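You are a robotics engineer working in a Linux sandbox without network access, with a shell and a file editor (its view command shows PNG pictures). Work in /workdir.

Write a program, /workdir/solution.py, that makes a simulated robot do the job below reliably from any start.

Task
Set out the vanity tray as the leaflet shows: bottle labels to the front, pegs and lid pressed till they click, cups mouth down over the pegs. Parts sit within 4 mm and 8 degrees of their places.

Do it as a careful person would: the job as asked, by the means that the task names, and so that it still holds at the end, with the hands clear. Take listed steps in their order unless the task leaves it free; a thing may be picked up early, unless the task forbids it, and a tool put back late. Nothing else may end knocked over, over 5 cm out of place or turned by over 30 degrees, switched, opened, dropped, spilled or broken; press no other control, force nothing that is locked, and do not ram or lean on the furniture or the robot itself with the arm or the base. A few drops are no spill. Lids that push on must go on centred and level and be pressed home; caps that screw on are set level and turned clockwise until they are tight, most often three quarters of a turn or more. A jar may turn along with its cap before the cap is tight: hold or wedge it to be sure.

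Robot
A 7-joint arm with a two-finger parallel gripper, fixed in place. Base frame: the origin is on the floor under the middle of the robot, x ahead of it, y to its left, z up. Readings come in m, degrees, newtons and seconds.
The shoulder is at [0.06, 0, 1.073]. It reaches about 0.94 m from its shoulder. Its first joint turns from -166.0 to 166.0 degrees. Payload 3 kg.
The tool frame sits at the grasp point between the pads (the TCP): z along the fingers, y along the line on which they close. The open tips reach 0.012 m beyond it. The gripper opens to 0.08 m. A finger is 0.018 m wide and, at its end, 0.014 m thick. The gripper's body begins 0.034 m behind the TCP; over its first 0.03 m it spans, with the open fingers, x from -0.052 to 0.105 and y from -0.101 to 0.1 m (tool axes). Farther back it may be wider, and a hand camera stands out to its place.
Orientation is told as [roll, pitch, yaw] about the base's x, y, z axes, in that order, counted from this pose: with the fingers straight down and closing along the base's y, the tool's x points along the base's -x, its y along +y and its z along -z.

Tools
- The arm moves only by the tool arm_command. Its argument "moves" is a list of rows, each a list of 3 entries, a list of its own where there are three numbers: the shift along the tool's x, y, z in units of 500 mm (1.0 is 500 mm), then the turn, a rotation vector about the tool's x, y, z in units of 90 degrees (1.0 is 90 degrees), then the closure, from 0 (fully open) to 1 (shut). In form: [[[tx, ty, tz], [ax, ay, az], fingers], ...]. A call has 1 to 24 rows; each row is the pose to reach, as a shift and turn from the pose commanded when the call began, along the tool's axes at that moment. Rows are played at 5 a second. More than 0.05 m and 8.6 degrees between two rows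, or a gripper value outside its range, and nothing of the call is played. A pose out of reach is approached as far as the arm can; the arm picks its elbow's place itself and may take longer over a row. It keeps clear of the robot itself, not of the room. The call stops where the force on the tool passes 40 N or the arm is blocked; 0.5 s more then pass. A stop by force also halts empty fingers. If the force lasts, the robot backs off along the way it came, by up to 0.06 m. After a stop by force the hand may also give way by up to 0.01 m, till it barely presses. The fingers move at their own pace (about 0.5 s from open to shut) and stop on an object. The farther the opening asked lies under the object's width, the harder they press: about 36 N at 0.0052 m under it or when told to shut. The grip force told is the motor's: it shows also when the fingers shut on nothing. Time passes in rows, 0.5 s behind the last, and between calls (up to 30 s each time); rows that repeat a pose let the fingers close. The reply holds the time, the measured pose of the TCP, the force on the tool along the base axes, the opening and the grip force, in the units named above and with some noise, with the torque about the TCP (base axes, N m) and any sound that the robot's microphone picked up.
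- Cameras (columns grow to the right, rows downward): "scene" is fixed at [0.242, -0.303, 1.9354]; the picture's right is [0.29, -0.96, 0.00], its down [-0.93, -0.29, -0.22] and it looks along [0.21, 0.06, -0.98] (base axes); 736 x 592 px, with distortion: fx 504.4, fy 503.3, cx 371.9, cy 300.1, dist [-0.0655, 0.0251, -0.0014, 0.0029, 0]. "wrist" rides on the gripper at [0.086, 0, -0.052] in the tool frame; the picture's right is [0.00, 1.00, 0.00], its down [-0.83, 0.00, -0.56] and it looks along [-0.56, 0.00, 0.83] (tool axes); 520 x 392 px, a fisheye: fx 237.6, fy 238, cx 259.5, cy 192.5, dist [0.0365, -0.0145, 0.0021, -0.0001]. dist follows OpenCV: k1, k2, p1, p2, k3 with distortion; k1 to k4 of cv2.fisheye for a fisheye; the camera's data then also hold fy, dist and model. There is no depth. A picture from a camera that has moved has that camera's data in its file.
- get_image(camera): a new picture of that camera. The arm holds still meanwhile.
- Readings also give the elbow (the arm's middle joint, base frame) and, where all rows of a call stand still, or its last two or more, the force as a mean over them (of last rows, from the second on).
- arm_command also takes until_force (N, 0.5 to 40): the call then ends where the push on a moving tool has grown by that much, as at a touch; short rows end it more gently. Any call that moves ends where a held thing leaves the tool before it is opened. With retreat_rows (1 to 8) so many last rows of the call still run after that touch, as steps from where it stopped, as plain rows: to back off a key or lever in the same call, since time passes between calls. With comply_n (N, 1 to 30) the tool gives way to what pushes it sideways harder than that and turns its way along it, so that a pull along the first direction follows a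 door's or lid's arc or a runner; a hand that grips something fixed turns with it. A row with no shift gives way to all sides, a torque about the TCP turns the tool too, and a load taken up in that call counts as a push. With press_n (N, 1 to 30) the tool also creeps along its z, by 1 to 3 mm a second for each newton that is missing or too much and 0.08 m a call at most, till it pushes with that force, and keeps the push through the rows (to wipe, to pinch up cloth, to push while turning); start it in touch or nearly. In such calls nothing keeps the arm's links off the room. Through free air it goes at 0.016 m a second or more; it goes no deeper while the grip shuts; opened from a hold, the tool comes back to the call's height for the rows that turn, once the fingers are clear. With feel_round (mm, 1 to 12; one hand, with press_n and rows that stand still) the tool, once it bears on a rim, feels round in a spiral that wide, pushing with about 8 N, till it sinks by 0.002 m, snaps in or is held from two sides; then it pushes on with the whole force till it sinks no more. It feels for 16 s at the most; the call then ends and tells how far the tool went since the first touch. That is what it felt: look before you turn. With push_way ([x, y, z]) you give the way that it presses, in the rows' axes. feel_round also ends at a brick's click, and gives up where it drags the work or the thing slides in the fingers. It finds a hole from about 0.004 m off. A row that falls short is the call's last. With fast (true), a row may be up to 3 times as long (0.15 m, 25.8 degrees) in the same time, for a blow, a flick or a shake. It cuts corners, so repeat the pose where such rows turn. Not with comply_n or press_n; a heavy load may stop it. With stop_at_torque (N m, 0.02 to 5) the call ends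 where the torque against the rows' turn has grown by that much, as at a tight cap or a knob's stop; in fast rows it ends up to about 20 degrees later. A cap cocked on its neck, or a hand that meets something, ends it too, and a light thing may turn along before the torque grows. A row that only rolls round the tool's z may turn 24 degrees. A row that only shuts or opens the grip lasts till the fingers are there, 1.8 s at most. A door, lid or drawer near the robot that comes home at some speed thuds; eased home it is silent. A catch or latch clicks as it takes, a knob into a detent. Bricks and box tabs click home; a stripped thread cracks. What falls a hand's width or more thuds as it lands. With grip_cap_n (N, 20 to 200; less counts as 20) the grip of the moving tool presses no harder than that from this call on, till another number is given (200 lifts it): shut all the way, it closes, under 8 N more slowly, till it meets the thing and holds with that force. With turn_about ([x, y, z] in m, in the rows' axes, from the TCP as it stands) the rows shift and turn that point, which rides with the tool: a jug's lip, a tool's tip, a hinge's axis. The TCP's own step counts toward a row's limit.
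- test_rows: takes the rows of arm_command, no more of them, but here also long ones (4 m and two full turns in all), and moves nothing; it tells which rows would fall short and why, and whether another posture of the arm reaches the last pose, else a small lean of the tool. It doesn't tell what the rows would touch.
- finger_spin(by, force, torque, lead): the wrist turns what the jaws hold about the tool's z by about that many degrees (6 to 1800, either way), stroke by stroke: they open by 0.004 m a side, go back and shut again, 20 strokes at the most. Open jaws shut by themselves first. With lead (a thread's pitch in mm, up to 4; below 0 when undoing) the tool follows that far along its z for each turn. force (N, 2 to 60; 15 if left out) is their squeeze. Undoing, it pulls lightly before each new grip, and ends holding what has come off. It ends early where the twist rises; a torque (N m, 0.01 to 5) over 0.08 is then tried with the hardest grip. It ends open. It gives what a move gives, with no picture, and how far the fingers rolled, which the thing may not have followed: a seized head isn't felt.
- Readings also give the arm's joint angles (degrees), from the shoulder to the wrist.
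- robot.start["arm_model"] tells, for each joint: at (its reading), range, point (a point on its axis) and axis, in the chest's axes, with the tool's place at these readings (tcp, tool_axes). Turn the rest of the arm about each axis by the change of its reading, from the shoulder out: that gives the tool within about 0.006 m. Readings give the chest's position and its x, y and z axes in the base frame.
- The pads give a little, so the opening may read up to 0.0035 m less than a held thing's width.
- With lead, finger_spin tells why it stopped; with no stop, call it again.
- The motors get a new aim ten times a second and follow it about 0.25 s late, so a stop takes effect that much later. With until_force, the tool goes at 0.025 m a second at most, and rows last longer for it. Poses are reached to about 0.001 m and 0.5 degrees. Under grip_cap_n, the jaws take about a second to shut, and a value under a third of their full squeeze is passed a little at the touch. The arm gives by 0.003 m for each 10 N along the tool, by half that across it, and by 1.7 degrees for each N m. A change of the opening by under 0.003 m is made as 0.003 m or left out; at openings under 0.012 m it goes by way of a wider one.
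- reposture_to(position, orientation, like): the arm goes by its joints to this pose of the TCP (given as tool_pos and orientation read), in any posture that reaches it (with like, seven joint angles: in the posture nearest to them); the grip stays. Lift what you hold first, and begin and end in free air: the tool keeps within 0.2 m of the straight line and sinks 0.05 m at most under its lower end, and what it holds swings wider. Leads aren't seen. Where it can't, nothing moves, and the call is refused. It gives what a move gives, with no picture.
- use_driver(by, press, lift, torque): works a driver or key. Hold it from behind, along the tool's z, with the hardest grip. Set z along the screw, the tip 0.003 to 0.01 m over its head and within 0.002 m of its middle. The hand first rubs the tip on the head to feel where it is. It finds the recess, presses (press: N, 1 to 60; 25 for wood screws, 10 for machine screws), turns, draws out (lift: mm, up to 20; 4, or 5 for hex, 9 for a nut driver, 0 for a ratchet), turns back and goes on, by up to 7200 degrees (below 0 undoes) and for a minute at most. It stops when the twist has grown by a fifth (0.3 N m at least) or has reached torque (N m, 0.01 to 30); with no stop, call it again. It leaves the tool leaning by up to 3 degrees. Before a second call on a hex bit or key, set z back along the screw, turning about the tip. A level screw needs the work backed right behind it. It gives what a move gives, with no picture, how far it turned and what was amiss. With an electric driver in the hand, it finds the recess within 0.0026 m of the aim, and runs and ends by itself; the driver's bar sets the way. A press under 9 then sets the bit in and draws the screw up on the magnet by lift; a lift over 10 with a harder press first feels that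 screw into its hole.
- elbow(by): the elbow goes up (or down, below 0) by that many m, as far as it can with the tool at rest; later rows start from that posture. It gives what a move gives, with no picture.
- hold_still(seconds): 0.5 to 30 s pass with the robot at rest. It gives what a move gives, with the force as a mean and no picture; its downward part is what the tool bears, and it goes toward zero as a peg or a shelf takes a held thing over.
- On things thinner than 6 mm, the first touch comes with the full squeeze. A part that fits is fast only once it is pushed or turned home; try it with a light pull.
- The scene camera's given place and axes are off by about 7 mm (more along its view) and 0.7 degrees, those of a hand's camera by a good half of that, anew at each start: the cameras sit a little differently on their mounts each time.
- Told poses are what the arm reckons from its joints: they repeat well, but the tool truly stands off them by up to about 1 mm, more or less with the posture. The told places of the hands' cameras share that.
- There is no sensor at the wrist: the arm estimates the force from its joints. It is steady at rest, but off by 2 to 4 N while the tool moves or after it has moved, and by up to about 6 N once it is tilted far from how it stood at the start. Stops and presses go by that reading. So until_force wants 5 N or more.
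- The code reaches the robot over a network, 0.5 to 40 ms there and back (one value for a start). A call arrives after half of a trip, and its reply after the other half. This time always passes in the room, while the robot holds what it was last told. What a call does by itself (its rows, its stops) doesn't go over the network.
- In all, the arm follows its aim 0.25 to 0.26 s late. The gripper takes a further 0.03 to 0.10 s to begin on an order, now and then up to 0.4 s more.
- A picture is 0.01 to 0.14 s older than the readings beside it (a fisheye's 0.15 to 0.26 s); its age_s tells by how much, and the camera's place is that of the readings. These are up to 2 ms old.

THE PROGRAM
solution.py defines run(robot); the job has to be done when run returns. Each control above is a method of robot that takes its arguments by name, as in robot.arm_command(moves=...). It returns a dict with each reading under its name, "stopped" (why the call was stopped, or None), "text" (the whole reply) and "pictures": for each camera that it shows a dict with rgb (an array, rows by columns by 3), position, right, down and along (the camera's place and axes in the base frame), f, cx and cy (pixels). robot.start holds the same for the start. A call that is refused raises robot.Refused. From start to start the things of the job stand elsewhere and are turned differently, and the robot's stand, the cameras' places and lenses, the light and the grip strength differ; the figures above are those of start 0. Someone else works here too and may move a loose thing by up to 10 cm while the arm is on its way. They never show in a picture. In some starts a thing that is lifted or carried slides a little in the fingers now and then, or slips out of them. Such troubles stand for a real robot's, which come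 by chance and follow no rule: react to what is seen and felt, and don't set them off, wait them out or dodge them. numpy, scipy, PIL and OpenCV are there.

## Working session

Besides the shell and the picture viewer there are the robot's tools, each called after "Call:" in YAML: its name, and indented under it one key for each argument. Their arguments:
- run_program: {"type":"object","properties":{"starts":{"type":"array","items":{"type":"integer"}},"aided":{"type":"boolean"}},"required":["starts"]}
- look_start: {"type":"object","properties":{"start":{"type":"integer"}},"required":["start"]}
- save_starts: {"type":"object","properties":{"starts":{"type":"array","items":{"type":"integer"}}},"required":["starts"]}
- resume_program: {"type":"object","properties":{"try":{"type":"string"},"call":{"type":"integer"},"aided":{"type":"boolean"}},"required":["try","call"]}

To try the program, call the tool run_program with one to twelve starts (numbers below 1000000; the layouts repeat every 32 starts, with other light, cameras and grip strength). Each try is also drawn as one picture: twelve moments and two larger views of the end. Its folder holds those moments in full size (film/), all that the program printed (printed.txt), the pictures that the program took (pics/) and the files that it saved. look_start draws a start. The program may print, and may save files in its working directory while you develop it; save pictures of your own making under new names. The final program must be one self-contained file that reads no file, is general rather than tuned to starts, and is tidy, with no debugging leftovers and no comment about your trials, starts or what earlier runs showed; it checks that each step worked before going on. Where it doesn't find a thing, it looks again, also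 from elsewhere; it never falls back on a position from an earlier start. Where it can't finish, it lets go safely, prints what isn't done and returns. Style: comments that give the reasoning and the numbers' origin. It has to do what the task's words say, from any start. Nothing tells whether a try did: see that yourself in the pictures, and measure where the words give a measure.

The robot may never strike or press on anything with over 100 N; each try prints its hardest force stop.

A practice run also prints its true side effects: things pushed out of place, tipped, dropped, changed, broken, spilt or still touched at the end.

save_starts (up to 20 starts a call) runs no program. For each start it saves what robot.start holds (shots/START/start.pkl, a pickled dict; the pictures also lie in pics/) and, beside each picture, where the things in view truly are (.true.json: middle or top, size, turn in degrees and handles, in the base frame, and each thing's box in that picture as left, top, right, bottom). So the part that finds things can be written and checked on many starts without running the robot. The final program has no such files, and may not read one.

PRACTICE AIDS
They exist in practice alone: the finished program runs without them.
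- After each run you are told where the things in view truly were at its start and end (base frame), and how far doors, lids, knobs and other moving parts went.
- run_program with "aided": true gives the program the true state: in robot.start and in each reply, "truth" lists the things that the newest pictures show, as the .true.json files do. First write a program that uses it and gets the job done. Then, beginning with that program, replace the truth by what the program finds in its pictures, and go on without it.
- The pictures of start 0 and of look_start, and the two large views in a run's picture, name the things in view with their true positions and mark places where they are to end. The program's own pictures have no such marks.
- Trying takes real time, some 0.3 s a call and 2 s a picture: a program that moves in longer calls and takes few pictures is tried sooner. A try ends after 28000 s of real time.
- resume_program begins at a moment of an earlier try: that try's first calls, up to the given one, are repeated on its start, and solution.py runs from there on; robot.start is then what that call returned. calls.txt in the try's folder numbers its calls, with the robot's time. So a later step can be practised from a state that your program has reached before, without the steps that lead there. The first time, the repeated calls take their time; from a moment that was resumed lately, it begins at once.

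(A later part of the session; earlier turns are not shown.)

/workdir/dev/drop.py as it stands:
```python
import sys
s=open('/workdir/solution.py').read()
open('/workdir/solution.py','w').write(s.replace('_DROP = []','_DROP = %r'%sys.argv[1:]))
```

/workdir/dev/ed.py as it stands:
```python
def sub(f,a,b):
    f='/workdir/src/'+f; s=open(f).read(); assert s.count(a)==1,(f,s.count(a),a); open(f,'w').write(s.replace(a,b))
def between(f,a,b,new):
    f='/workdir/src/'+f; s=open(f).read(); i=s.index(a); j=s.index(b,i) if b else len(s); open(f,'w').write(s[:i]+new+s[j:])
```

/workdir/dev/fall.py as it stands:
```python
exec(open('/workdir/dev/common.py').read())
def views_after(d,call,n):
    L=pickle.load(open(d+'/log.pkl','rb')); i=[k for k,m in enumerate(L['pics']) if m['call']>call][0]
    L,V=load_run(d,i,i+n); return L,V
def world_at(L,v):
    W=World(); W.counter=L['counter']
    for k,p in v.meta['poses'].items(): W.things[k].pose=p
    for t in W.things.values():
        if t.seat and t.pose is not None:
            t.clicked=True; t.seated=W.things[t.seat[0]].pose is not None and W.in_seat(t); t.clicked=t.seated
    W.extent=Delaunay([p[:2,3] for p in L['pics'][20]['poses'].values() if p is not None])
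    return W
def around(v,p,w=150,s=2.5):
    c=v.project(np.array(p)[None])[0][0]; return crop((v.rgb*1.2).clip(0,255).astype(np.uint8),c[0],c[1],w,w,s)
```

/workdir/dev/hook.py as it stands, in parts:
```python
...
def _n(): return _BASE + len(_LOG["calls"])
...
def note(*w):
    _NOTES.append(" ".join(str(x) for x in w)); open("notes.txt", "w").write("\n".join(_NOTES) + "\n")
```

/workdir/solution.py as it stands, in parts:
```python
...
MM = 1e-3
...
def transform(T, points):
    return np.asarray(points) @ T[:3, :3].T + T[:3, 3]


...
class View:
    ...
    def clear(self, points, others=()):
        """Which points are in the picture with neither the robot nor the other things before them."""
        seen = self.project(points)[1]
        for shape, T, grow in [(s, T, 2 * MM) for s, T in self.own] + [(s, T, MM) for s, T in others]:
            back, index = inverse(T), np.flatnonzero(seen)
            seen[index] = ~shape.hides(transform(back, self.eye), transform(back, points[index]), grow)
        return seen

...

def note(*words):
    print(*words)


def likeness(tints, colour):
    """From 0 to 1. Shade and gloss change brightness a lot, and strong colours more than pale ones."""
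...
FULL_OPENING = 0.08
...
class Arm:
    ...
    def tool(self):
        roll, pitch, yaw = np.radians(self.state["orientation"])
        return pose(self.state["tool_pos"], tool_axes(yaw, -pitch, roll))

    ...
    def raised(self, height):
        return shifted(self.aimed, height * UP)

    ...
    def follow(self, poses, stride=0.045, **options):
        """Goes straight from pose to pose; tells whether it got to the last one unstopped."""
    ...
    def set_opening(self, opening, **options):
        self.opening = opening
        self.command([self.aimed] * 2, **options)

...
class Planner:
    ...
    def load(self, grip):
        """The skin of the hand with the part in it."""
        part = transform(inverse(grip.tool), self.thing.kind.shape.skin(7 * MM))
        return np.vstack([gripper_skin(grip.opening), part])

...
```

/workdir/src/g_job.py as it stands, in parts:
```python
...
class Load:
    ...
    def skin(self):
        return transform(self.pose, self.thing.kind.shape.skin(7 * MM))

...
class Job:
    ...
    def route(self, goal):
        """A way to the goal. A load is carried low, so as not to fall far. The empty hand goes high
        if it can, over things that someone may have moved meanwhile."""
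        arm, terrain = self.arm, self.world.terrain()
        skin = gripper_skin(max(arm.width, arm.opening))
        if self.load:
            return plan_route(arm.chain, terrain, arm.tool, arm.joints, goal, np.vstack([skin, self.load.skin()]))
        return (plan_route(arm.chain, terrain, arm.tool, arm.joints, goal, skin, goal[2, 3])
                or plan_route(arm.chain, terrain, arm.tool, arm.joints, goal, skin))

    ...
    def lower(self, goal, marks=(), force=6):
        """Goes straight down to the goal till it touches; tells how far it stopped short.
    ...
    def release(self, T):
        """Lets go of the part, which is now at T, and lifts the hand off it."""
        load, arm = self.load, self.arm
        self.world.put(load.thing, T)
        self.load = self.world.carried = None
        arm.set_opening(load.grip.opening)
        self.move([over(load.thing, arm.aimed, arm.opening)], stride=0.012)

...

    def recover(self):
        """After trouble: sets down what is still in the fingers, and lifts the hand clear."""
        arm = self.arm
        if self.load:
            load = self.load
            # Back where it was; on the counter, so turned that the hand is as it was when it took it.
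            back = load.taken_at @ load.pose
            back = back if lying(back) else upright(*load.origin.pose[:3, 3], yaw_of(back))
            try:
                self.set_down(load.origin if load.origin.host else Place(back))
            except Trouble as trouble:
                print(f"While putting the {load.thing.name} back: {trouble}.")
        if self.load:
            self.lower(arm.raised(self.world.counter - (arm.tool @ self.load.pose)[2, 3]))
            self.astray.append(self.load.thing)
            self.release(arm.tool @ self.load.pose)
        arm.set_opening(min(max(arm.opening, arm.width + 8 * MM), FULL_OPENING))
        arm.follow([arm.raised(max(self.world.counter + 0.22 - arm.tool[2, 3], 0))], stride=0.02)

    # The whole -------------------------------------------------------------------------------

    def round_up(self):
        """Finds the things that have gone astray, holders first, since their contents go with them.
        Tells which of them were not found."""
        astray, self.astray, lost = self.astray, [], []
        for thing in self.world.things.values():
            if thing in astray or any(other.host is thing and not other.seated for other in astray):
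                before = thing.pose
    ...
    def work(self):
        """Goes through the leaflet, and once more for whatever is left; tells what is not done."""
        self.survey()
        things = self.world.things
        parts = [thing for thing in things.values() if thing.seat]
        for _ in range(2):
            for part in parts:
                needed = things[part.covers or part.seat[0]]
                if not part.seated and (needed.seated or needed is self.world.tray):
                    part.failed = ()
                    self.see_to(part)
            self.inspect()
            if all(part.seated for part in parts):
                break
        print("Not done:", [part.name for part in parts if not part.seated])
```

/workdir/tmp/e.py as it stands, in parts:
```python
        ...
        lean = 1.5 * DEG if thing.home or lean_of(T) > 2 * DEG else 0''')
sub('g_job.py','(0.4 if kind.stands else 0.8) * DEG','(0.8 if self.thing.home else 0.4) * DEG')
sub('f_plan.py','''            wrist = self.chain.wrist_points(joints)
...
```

```bash
cd /workdir && python3 dev/story.py 028_start10 028_start11
```

```text
== 028_start10
left peg seat c0 @34 thud DROP <left peg 0.28 l1>
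left cup ASIDE c0 @53 <left cup 0.63 l0> (t0/0 e1)
left peg seat c1 @63 <left peg 0.55 l97> <left peg 0.60 l98>
left cup ASIDE c0 @79 DROP <left cup 0.67 l0> (t0/0 e0); ASIDE c0 @103 <left peg 0.72 l90> <left peg 0.72 l91>; ASIDE c0 @120 v
right cup ASIDE c0 @144 DROP <right cup 0.59 l0> (t0/0 e1)
left peg ASIDE c7 @164 v; seat c5 @188 v
right peg seat c1 @210 DROP <right peg 0.42 l1>; seat c1 @230 v
jar seat c0 @311 DROP <jar 0.37 l3>; seat c0 @328 <jar 0.42 l15> <jar 0.44 l15>; seat c0 @344 <jar 0.48 l15> <jar 0.44 l15>; seat c0 @358 <jar 0.50 l15> <jar 0.44 l16>; seat c0 @372 <jar 0.45 l16> <jar 0.46 l17>; seat c0 @386 <jar 0.44 l0>; seat c1 @395; seat c1 @400 <jar 0.44 l0>; seat c1 @409 <jar 0.45 l0>; seat c1 @420 v
caddy seat c5 @481 thud DROP <caddy 0.21 l0> (t90/0 e-) <caddy 0.23 l0> (t90/0 e-) found caddy 0.18 !!lost caddy
dispenser seat c0 @525; seat c0 @531 thud DROP <dispenser 0.09 l88> (t91/0 e-) <dispenser 0.07 l0> (t91/0 e-) found dispenser 0.15 !!lost dispenser
dish seat c0 @575 DROP <dish 0.81 l0> (t0/0 e0); seat c0 @593 <yellow ca 0.84 l89> (t90/89 e0) <yellow ca 0.89 l90> (t90/90 e0); seat c0 @607 v
soap seat c1 @628 DROP <soap 0.68 l0> (t0/0 e2); seat c1 @645 v; seat c3 @673 v; seat c2 @699 v; seat c3 @726 v
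conditioner seat c3 @789; seat c6 @795; seat c4 @802 DROP <condition 0.67 l0> (t0/0 e19); seat c2 @819 (t0/0 e19); seat c2 @832; seat c2 @836; seat c2 @842; seat c2 @848; seat c4 @853; seat c2 @857; seat c4 @863; seat c4 @869 !!the fingers did not close on the condition (t0/0 e19); seat c4 @884; seat c2 @890; seat c4 @895 (t0/0 e18); seat c4 @908 <condition 0.64 l0> (t0/0 e2)
shower gel seat c1 @919 DROP <shower ge 0.76 l90> (t90/90 e1) <shower ge 0.64 l90> (t90/90 e0) !!no way shower gel
body lotion seat c1 @945 thud, DROP thud <body loti 0.08 l0> (t90/0 e-) <body loti 0.02 l0> (t90/0 e-) found body lotion 0.0 !!lost body lotion
sign seat c0 @986 thud DROP <sign 0.73 l90> (t90/90 e0) <sign 0.80 l90> (t90/90 e0)
body lotion ASIDE c0 @1008 <body loti 0.09 l90> (t90/0 e-) <body loti 0.02 l0> (t90/0 e-) found body lotion 0.0; ASIDE c0 @1043 <body loti 0.08 l0> (t90/0 e-) <body loti 0.02 l0> (t90/0 e-) found body lotion 0.0; ASIDE c0 @1078 <body loti 0.09 l0> (t90/0 e-) <body loti 0.02 l0> (t90/0 e-) found body lotion 0.0; ASIDE c0 @1113 <body loti 0.05 l0> (t90/0 e-) <body loti 0.02 l0> (t90/0 e-) found body lotion 0.0; ASIDE c0 @1148 <body loti 0.05 l0> (t90/0 e-) <body loti 0.02 l0> (t90/0 e-) found body lotion 0.0; ASIDE c0 @1183 <body loti 0.08 l0> (t90/0 e-) <body loti 0.01 l0> (t90/0 e-) found body lotion 0.0; ASIDE c0 @1218 <body loti 0.10 l90> (t90/0 e-) <body loti 0.02 l0> (t90/0 e-) found body lotion 0.0; ASIDE c0 @1253 <body loti 0.12 l12> (t90/0 e-) <body loti 0.02 l0> (t90/0 e-) found body lotion 0.0; ASIDE c0 @1288 <body loti 0.11 l90> (t90/0 e-) <body loti 0.02 l0> (t90/0 e-) found b
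caddy seat c4 @1537 <caddy 0.24 l0> (t90/0 e-) <caddy 0.21 l0> (t90/0 e-) found caddy 0.2 !!lost caddy
dispenser seat c1 @1574 <dispenser 0.13 l90> (t91/0 e-) <dispenser 0.12 l91> (t91/0 e-) !!no way dispenser
conditioner seat c4 @1612; seat c2 @1618; seat c2 @1624 v v v !!no way shower gel
body lotion seat c0 @1657 <body loti 0.10 l90> (t90/0 e-) <body loti 0.02 l0> (t90/0 e-) found body lotion 0.0 !!lost body lotion; ASIDE c0 @1691 <body loti 0.09 l90> (t90/0 e-) <body loti 0.02 l0> (t90/0 e-) found body lotion 0.0; ASIDE c0 @1726 <body loti 0.10 l90> (t90/0 e-) <body loti 0.02 l0> (t90/0 e-) found body lotion 0.0; ASIDE c0 @1761 <body loti 0.03 l0> (t90/0 e-) <body loti 0.02 l0> (t90/0 e-) found body lotion 0.0; ASIDE c0 @1796 <body loti 0.06 l0> (t90/0 e-) <body loti 0.02 l0> (t90/0 e-) found body lotion 0.0; ASIDE c0 @1831 <body loti 0.09 l90> (t90/0 e-) <body loti 0.01 l0> (t90/0 e-) found body lotion 0.0; ASIDE c0 @1866 <body loti 0.10 l90> (t90/0 e-) <body loti 0.02 l0> (t90/0 e-) found body lotion 0.0; ASIDE c0 @1901 <body loti 0.08 l0> (t90/0 e-) <body loti 0.02 l0> (t90/0 e-) found body lotion 0.0; ASIDE c0 @1936 <body loti 0.07 l0> (t90/0 e-) <body loti 0.02 l0>
Not done: ['caddy', 'yellow carton', 'pink carton', 'orange kit', 'comb', 'teal kit', 'dispenser', 'shower gel', 'body lotion', 'sign']
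== 028_start11
left peg seat c0 @32 DROP <left peg 0.30 l88> <left peg 0.44 l88>; seat c3 @54 v
right peg seat c2 @78 DROP <right peg 0.60 l105> <right peg 0.64 l106>; ASIDE c22 @103 v; ASIDE c16 @125 v; seat c0 @149 v
left cup seat c0 @173 DROP <left cup 0.69 l95> (t95/95 e1) <left cup 0.75 l95> (t95/95 e1); ASIDE c16 @202 v; ASIDE c4 @226 v; seat c0 @251 v
jar seat c0 @321 DROP <jar 0.58 l91> <jar 0.58 l91>; ASIDE c8 @345 <jar 0.40 l90> <jar 0.49 l90>; ASIDE c8 @363 <jar 0.41 l90> <jar 0.46 l90>; ASIDE c8 @381 <jar 0.44 l90> <jar 0.52 l90>; ASIDE c8 @399 <jar 0.40 l90> <jar 0.49 l90>; ASIDE c6 @417 <jar 0.43 l90> <jar 0.49 l90>; ASIDE c6 @435 v; seat c0 @459 v
lid seat c0 @480 thud DROP <lid 0.11 l139> <lid 0.11 l139>; seat c0 @522 v v v v v v v v v v v v v v v v v v !!the lid does not go in 657 v; seat c0 @671 v v v v v v v v v v v v v v v v v v !!the lid does not go in 810 v; seat c0 @824 v v v v v v v v v v v v v v v v v v !!the lid does not go in 959 v; seat c0 @974 v v v v v v v v v v v v v v v v v v !!the lid does not go in 1109 v
pink carton seat c0 @1197 <dispenser 0.42 l0> (t0/0 e4); seat c0 @1208 DROP <pink cart 0.69 l0> (t0/0 e2); seat c2 @1226 v
orange kit seat c0 @1249 thud DROP <orange ki 0.61 l64> (t67/64 e5) <orange ki 0.64 l67> (t67/113 e2); ASIDE c10 @1270 v; seat c6 @1290 v
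comb seat c4 @1315 thud DROP <comb 0.61 l11> (t104/11 e67) <comb 0.26 l91> (t104/11 e-) found comb 0.05 found comb 0.23 !!no way comb
teal kit seat c0 @1358 DROP <teal kit 0.78 l92> (t90/92 e4) <teal kit 0.74 l93> (t90/93 e2); ASIDE c14 @1381 v; ASIDE c7 @1402; ASIDE c8 @1407 !!the teal kit slipped out of the fingers 14 <teal kit 0.52 l91> (t90/89 e2) <teal kit 0.61 l91> (t90/89 e2); seat c6 @1431 thud !!the teal kit slipped out of the fingers 14 <teal kit 0.55 l90> (t90/90 e2) <teal kit 0.64 l90> (t90/90 e2); seat c6 @1454 v !!the arm did not get there (out of reach) 1; seat c0 @1480 v
dispenser seat c0 @1503 DROP <dispenser 0.33 l0> (t0/0 e3); seat c0 @1519 v
conditioner ASIDE c1 @1580; ASIDE c1 @1584; ASIDE c1 @1588 DROP <condition 0.71 l90> (t90/90 e1) <condition 0.75 l88> (t90/88 e0) !!no way soap
conditioner ASIDE c12 @1656 v; ASIDE c4 @1678 !!the arm did not get there (out of reach) 1 v; ASIDE c4 @1716 !!the fingers did not close on the condition <condition 0.75 l90> (t90/90 e1) <condition 0.71 l90> (t90/90 e1); ASIDE c4 @1735 !!the arm did not get there (out of reach) 1 v; ASIDE c4 @1770 !!the fingers did not close on the condition <condition 0.66 l89> (t90/89 e1) <condition 0.68 l89> (t90/89 e1); ASIDE c4 @1789 !!the arm did not get there (out of reach) 1 v
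shower gel seat c0 @1824 DROP <shower ge 0.81 l91> (t90/91 e1) <shower ge 0.85 l91> (t90/91 e1); ASIDE c2 @1849 !!the fingers did not close on the shower ge <shower ge 0.82 l91> (t90/91 e1) <shower ge 0.84 l90> (t90/90 e1); ASIDE c2 @1869 v; seat c0 @1889; seat c0 @1893; seat c0 @1898 v
body lotion seat c6 @1918 DROP <body loti 0.78 l90> (t90/90 e1) <body loti 0.81 l89> (t90/89 e1); ASIDE c6 @1942 v; ASIDE c4 @1962 v; seat c3 @1983; seat c4 @1987; seat c4 @1992; seat c3 @1996 v
sign seat c1 @2016 thud DROP <sign 0.34 l91> (t90/91 e14) <sign 0.33 l90> (t90/90 e2) !!no way sign
lid seat c2 @2045 v v v v v v v v v v v v v v v v v v !!the lid does not go in 2179 v; seat c2 @2194 v v v v v v v v v v v v v v v v v v !!the lid does not go in 2330 v; seat c2 @2345 v v v v v v v v v v v v v v v v v v !!the lid does not go in 2480 v; seat c2 @2493 v v v v v v v v v v v v v v v v v v !!the lid does not go in 2628 v; seat c2 @2642 v v v v !!held as it is now, it leaves the hand no r v !!no way comb !!no way soap
conditioner ASIDE c4 @2703 v; seat c2 @2726; seat c2 @2730 v !!no way sign
Not done: ['lid', 'comb', 'soap', 'sign']
```

```bash
cd /workdir && stat -c '%y %n' runs/027_start35/printed.txt runs/028_start1*/solution.py runs/028_start1*/printed.txt dev/story.py runs/026_start*/printed.txt | cut -c12-19,36-; cat > dev/build.sh <<'EOF'
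#!/bin/bash
cd /workdir; cat src/[a-z]_*.py > solution.py
if [ "$1" != final ]; then cat dev/hook.py >> solution.py; else python3 dev/strip.py; fi
python3 -c "import ast;ast.parse(open('solution.py').read())"
EOF
cat > dev/strip.py <<'EOF'
import re
s=open('/workdir/solution.py').read()
s=s.replace('def note(*words):\n    print(*words)\n\n\n','')
s=re.sub(r'(?m)^ *(if .*: )?note\(.*\n','',s)
s=re.sub(r'(?m)^.*# dev$\n','',s)
assert 'note(' not in s and '_n()' not in s
open('/workdir/solution.py','w').write(s)
EOF
cat > src/z_run.py <<'EOF'


def run(robot):
    job = Job(robot)
    try:
        job.work()
    except Trouble as trouble:
        print(f"Giving up: {trouble}.")
        job.let_go()
    left = [thing.name for thing in job.world.things.values() if thing.seat and not thing.seated]
    print("Not done: " + ", ".join(left) + "." if left else "The tray is set out.")
EOF
python3 - <<'EOF'
exec(open('/workdir/dev/ed.py').read())
sub('g_job.py','''        print("Not done:", [part.name for part in parts if not part.seated])\n''','')
sub('g_job.py','''and once more for whatever is left; tells what is not done.''','''and once more for whatever is left.''')
sub('g_job.py','''    def recover(self):
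        """After trouble: sets down what is still in the fingers, and lifts the hand clear."""
        arm = self.arm
        if self.load:''','''    def recover(self):
        """After trouble: puts back what is still in the fingers, and lifts the hand clear."""
        if self.load:''')
between('g_job.py','''        if self.load:
            self.lower(arm.raised(self.world.counter''','''    # The whole ---''','''        self.let_go()

    def let_go(self):
        """Lowers what is in the fingers on to whatever is under it, opens, and lifts the hand clear."""
        arm, world = self.arm, self.world
        if self.load:
            thing = self.load.thing
            try:
                self.lower(arm.raised(world.counter - transform(arm.tool, self.load.skin())[:, 2].min()))
                self.astray.append(thing)
                self.release(arm.tool @ self.load.pose)
            except Trouble as trouble:
                print(f"While letting go of the {thing.name}: {trouble}.")
        arm.set_opening(min(max(arm.opening, arm.width + 8 * MM), FULL_OPENING))
        arm.follow([arm.raised(max(world.counter + 0.22 - arm.tool[2, 3], 0))], stride=0.02)

''')
EOF
dev/build.sh final; wc -l solution.py
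```

```text
12:28:03 runs/027_start35/printed.txt
12:33:00 runs/028_start10/solution.py
12:32:58 runs/028_start11/solution.py
13:58:22 runs/028_start10/printed.txt
15:40:06 runs/028_start11/printed.txt
12:32:43 dev/story.py
12:07:52 runs/026_start2/printed.txt
12:12:31 runs/026_start3/printed.txt
12:19:18 runs/026_start7/printed.txt
12:09:58 runs/026_start9/printed.txt
2212 solution.py
```

Call:
run_program:
  starts: [18,39]

```text
start 18: the program ran to its end; ended at 769 s after 491 calls; force stops 0; side effects: none; picture: runs/029_start18/film.png
truly, at the start (base frame, m): hand wash dispenser middle [0.451, 0.588, 0.835], turned 47.0 degrees; amenity caddy middle [0.109, 0.595, 0.771], turned 41.0 degrees; shower cap carton middle [0.341, 0.733, 0.79], turned 38.0 degrees; cotton bud carton middle [0.333, 0.469, 0.79], turned -75.0 degrees; teal dental kit middle [0.317, 0.618, 0.84], turned 45.0 degrees; comb carton middle [0.289, 0.59, 0.82], turned 45.0 degrees; orange dental kit middle [0.265, 0.566, 0.84], turned 45.0 degrees; welcome sign middle [0.152, 0.449, 0.785], turned 45.0 degrees; rinse cup middle [0.758, 0.022, 0.782], turned -34.0 degrees; rinse cup middle [0.874, 0.127, 0.782], turned -49.0 degrees; shampoo miniature middle [0.686, -0.116, 0.781], turned 44.0 degrees; conditioner miniature middle [0.588, -0.038, 0.781], turned 41.0 degrees; shower gel miniature middle [0.549, 0.056, 0.781], turned 81.0 degrees; body lotion miniature middle [0.466, 0.173, 0.781], turned -122.0 degrees; china soap dish middle [0.227, 0.331, 0.751], turned 175.0 degrees; lavender soap middle [0.3, 0.251, 0.75], turned -68.0 degrees
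truly, at the end (base frame, m): hand wash dispenser middle [0.471, 0.435, 0.845], turned -45.0 degrees; amenity caddy middle [0.545, 0.367, 0.781], turned -45.0 degrees; shower cap carton middle [0.519, 0.373, 0.805], turned -45.0 degrees; cotton bud carton middle [0.552, 0.341, 0.805], turned -45.0 degrees; teal dental kit middle [0.532, 0.398, 0.85], turned -45.0 degrees; comb carton middle [0.553, 0.377, 0.83], turned -45.0 degrees; orange dental kit middle [0.576, 0.354, 0.85], turned -45.0 degrees; welcome sign middle [0.633, 0.147, 0.79], turned -45.0 degrees; rinse cup middle [0.721, 0.192, 0.792], turned -33.0 degrees; rinse cup middle [0.663, 0.249, 0.792], turned -50.0 degrees; shampoo miniature middle [0.474, 0.311, 0.791], turned -44.0 degrees; conditioner miniature middle [0.506, 0.28, 0.791], turned -46.0 degrees; shower gel miniature middle [0.538, 0.247, 0.791], turned -46.0 degrees; body lotion miniature middle [0.57, 0.215, 0.791], turned -44.0 degrees; china soap dish middle [0.417, 0.368, 0.761], turned -45.0 degrees; lavender soap middle [0.416, 0.368, 0.774], turned 135.0 degrees
The tray is set out.

start 39: the program ran to its end; ended at 1160 s after 692 calls; force stops 0; side effects: none; picture: runs/029_start39/film.png
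truly, at the start (base frame, m): hand wash dispenser middle [0.432, 0.48, 0.835], turned -53.0 degrees; amenity caddy middle [0.607, 0.651, 0.771], turned -11.0 degrees; shower cap carton middle [0.355, 0.66, 0.79], turned 63.0 degrees; cotton bud carton middle [0.512, 0.711, 0.79], turned 114.0 degrees; teal dental kit middle [0.434, 0.644, 0.84], turned 44.0 degrees; comb carton middle [0.405, 0.617, 0.82], turned 44.0 degrees; orange dental kit middle [0.38, 0.593, 0.84], turned 44.0 degrees; welcome sign middle [0.264, 0.479, 0.785], turned 44.0 degrees; rinse cup middle [0.821, 0.055, 0.782], turned -151.0 degrees; rinse cup middle [0.914, 0.126, 0.782], turned -35.0 degrees; shampoo miniature middle [0.702, 0.048, 0.781], turned -135.0 degrees; conditioner miniature middle [0.526, 0.253, 0.781], turned -105.0 degrees; shower gel miniature middle [0.363, 0.286, 0.781], turned 80.0 degrees; body lotion miniature middle [0.499, 0.177, 0.781], turned 119.0 degrees; china soap dish middle [0.371, 0.391, 0.751], turned -71.0 degrees; lavender soap middle [0.459, 0.231, 0.75], turned -46.0 degrees
truly, at the end (base frame, m): hand wash dispenser middle [0.577, 0.47, 0.845], turned -45.0 degrees; amenity caddy middle [0.651, 0.402, 0.781], turned -45.0 degrees; shower cap carton middle [0.626, 0.409, 0.805], turned 135.0 degrees; cotton bud carton middle [0.657, 0.377, 0.805], turned 135.0 degrees; teal dental kit middle [0.639, 0.433, 0.85], turned -45.0 degrees; comb carton middle [0.66, 0.41, 0.83], turned 135.0 degrees; orange dental kit middle [0.682, 0.389, 0.85], turned -45.0 degrees; welcome sign middle [0.74, 0.183, 0.79], turned -45.0 degrees; rinse cup middle [0.827, 0.227, 0.792], turned 29.0 degrees; rinse cup middle [0.769, 0.284, 0.792], turned -36.0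 degrees; shampoo miniature middle [0.579, 0.346, 0.791], turned -45.0 degrees; conditioner miniature middle [0.612, 0.314, 0.791], turned -45.0 degrees; shower gel miniature middle [0.643, 0.283, 0.791], turned -44.0 degrees; body lotion miniature middle [0.676, 0.251, 0.791], turned -45.0 degrees; china soap dish middle [0.524, 0.404, 0.761], turned 135.0 degrees; lavender soap middle [0.524, 0.404, 0.774], turned 135.0 degrees
The tray is set out.
```

```bash
cd /workdir && cp solution.py bak/final_029.py; ps aux --sort=-%cpu | head -5 | cut -c1-150; free -m; df -h /workdir | tail -1; du -sh runs; stat -c '%y %n' runs/029_start*/printed.txt | cut -c12-19,36-; head -5 runs/029_start18/calls.txt; python3 - <<'EOF'
import os,glob,numpy as np,pickle
for d in ('runs/026_start3','runs/029_start18','runs/029_start39','runs/028_start10','runs/028_start11'):
    t=np.array(sorted(os.path.getmtime(f) for f in glob.glob(d+'/pics/*.png'))); g=np.diff(t)
    print(d,len(t),'total %.0f'%(t[-1]-t[0]),'median %.1f'%np.median(g),'gaps>15: %d sum %.0f'%((g>15).sum(),g[g>15].sum()),'top',np.sort(g)[-6:].round())
EOF
```

```text
USER       PID %CPU %MEM    VSZ   RSS TTY      STAT START   TIME COMMAND
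root        51  0.6  0.0      0     0 ?        S    04:31   4:38 [kswapd0]
root         1  0.3  0.3  66496 14220 ?        S<Ll 04:31   2:10 /process_api --firecracker-init --addr 0.0.0.0:2024 --max-ws-buffer-size 32768 --bloc
root      8029  0.2  0.0      0     0 ?        I    15:39   0:05 [kdamond.0]
               total        used        free      shared  buff/cache   available
Mem:            3984         332        3588          13         299        3651
Swap:              0           0           0
/dev/vda        252G  4.0G   78G   5% /
2.4G	runs
16:11:38 runs/029_start18/printed.txt
16:17:49 runs/029_start39/printed.txt
1 1.3 s arm_command
2 4.3 s arm_command
3 4.3 s get_image
4 8.7 s arm_command
5 8.7 s get_image
runs/026_start3 185 total 0 median 0.0 gaps>15: 0 sum 0 top [0. 0. 0. 0. 0. 0.]
runs/029_start18 142 total 0 median 0.0 gaps>15: 0 sum 0 top [0. 0. 0. 0. 0. 0.]
runs/029_start39 193 total 0 median 0.0 gaps>15: 0 sum 0 top [0. 0. 0. 0. 0. 0.]
runs/028_start10 806 total 0 median 0.0 gaps>15: 0 sum 0 top [0. 0. 0. 0. 0. 0.]
runs/028_start11 556 total 0 median 0.0 gaps>15: 0 sum 0 top [0. 0. 0. 0. 0. 0.]
```

```bash
cd /workdir && cat > dev/t48.py <<'EOF'
import glob,pickle,re,numpy as np
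n=0;carries=0
for d in sorted(glob.glob('runs/0[12]*_start*')):
    try: t=open(d+'/notes.txt').read()
    except: continue
    if 'DROPPED' in t: continue
    c=t.count('  closed')
    if c>=15: n+=1
    carries+=c
    for m in re.finditer(r'TROUBLE the (.*) slipped out of the fingers (\d+)',t):
        L=pickle.load(open(d+'/log.pkl','rb')); k=int(m[2])-L.get('base',0); C=L['calls']
        j=max(i for i in range(k) if C[i][0]=='arm_command' and ('grip_cap_n' in C[i][1]) or C[i][0]=='hold_still')
        e=[i for i in range(j+1,k) if 'left the tool' in (C[i][2].get('stopped') or '')] or [k-1]; e=e[0]
        a,b=C[j][2],C[e][2]; dp=np.subtract(b['tool_pos'],a['tool_pos'])*1000
        tr=re.search(r'TRUTH.*tilt (\d+)',t[m.end():m.end()+1500])
        print(d[5:],m[1],'dt %.1f'%(b['clock']-a['clock']),(b.get('stopped') or '')[:18],'up %.0f side %.0f'%(dp[2],np.hypot(*dp[:2])),'tilt',tr and tr[1])
print(n,carries)
EOF
python3 dev/t48.py; cat > dev/t49.py <<'EOF'
exec(open('/workdir/dev/fall.py').read())
ims=[]
d='runs/028_start11'
for call,name,n in ((345,'jar',2),(330,'jar',2),(522,'jar',2),(3,'jar',0),(488,'lid',2)):
    if not n: continue
    L,V=views_after(d,call,n); L2,V2=views_after(d,max(call,345) if name=='jar' else 522,1); T=V2[0].meta['poses'][name]
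    if call==522: L,V=views_after(d,545,2)
    ims+=[cv2.resize(around(v,transform(T,(0,0,0.027)),120,3),(330,330)) for v in V]
cv2.imwrite('tmp/o.png',np.vstack([np.hstack(ims[i:i+4]) for i in range(0,len(ims),4)])[...,::-1])
EOF
python3 dev/t49.py
```

```text
013_start0 right cup dt 1.3 stopped in row 4:  up 46 side 56 tilt None
013_start0 right cup dt 1.7 stopped in row 5:  up 89 side 39 tilt None
024_start12 lid dt 2.8 stopped in row 10: up 108 side 144 tilt None
024_start15 soap dt 4.0 stopped in row 16: up 125 side 161 tilt None
024_start15 shampoo dt 1.6 stopped in row 4:  up 25 side 28 tilt None
026_start2 right cup dt 0.9 stopped in row 1:  up 18 side 0 tilt 0
026_start2 sign dt 2.4 stopped in row 8:  up 54 side 136 tilt 90
026_start7 soap dt 2.0 stopped in row 6:  up 123 side 35 tilt 0
026_start9 conditioner dt 1.5 stopped in row 4:  up 41 side 43 tilt 0
19 432
```

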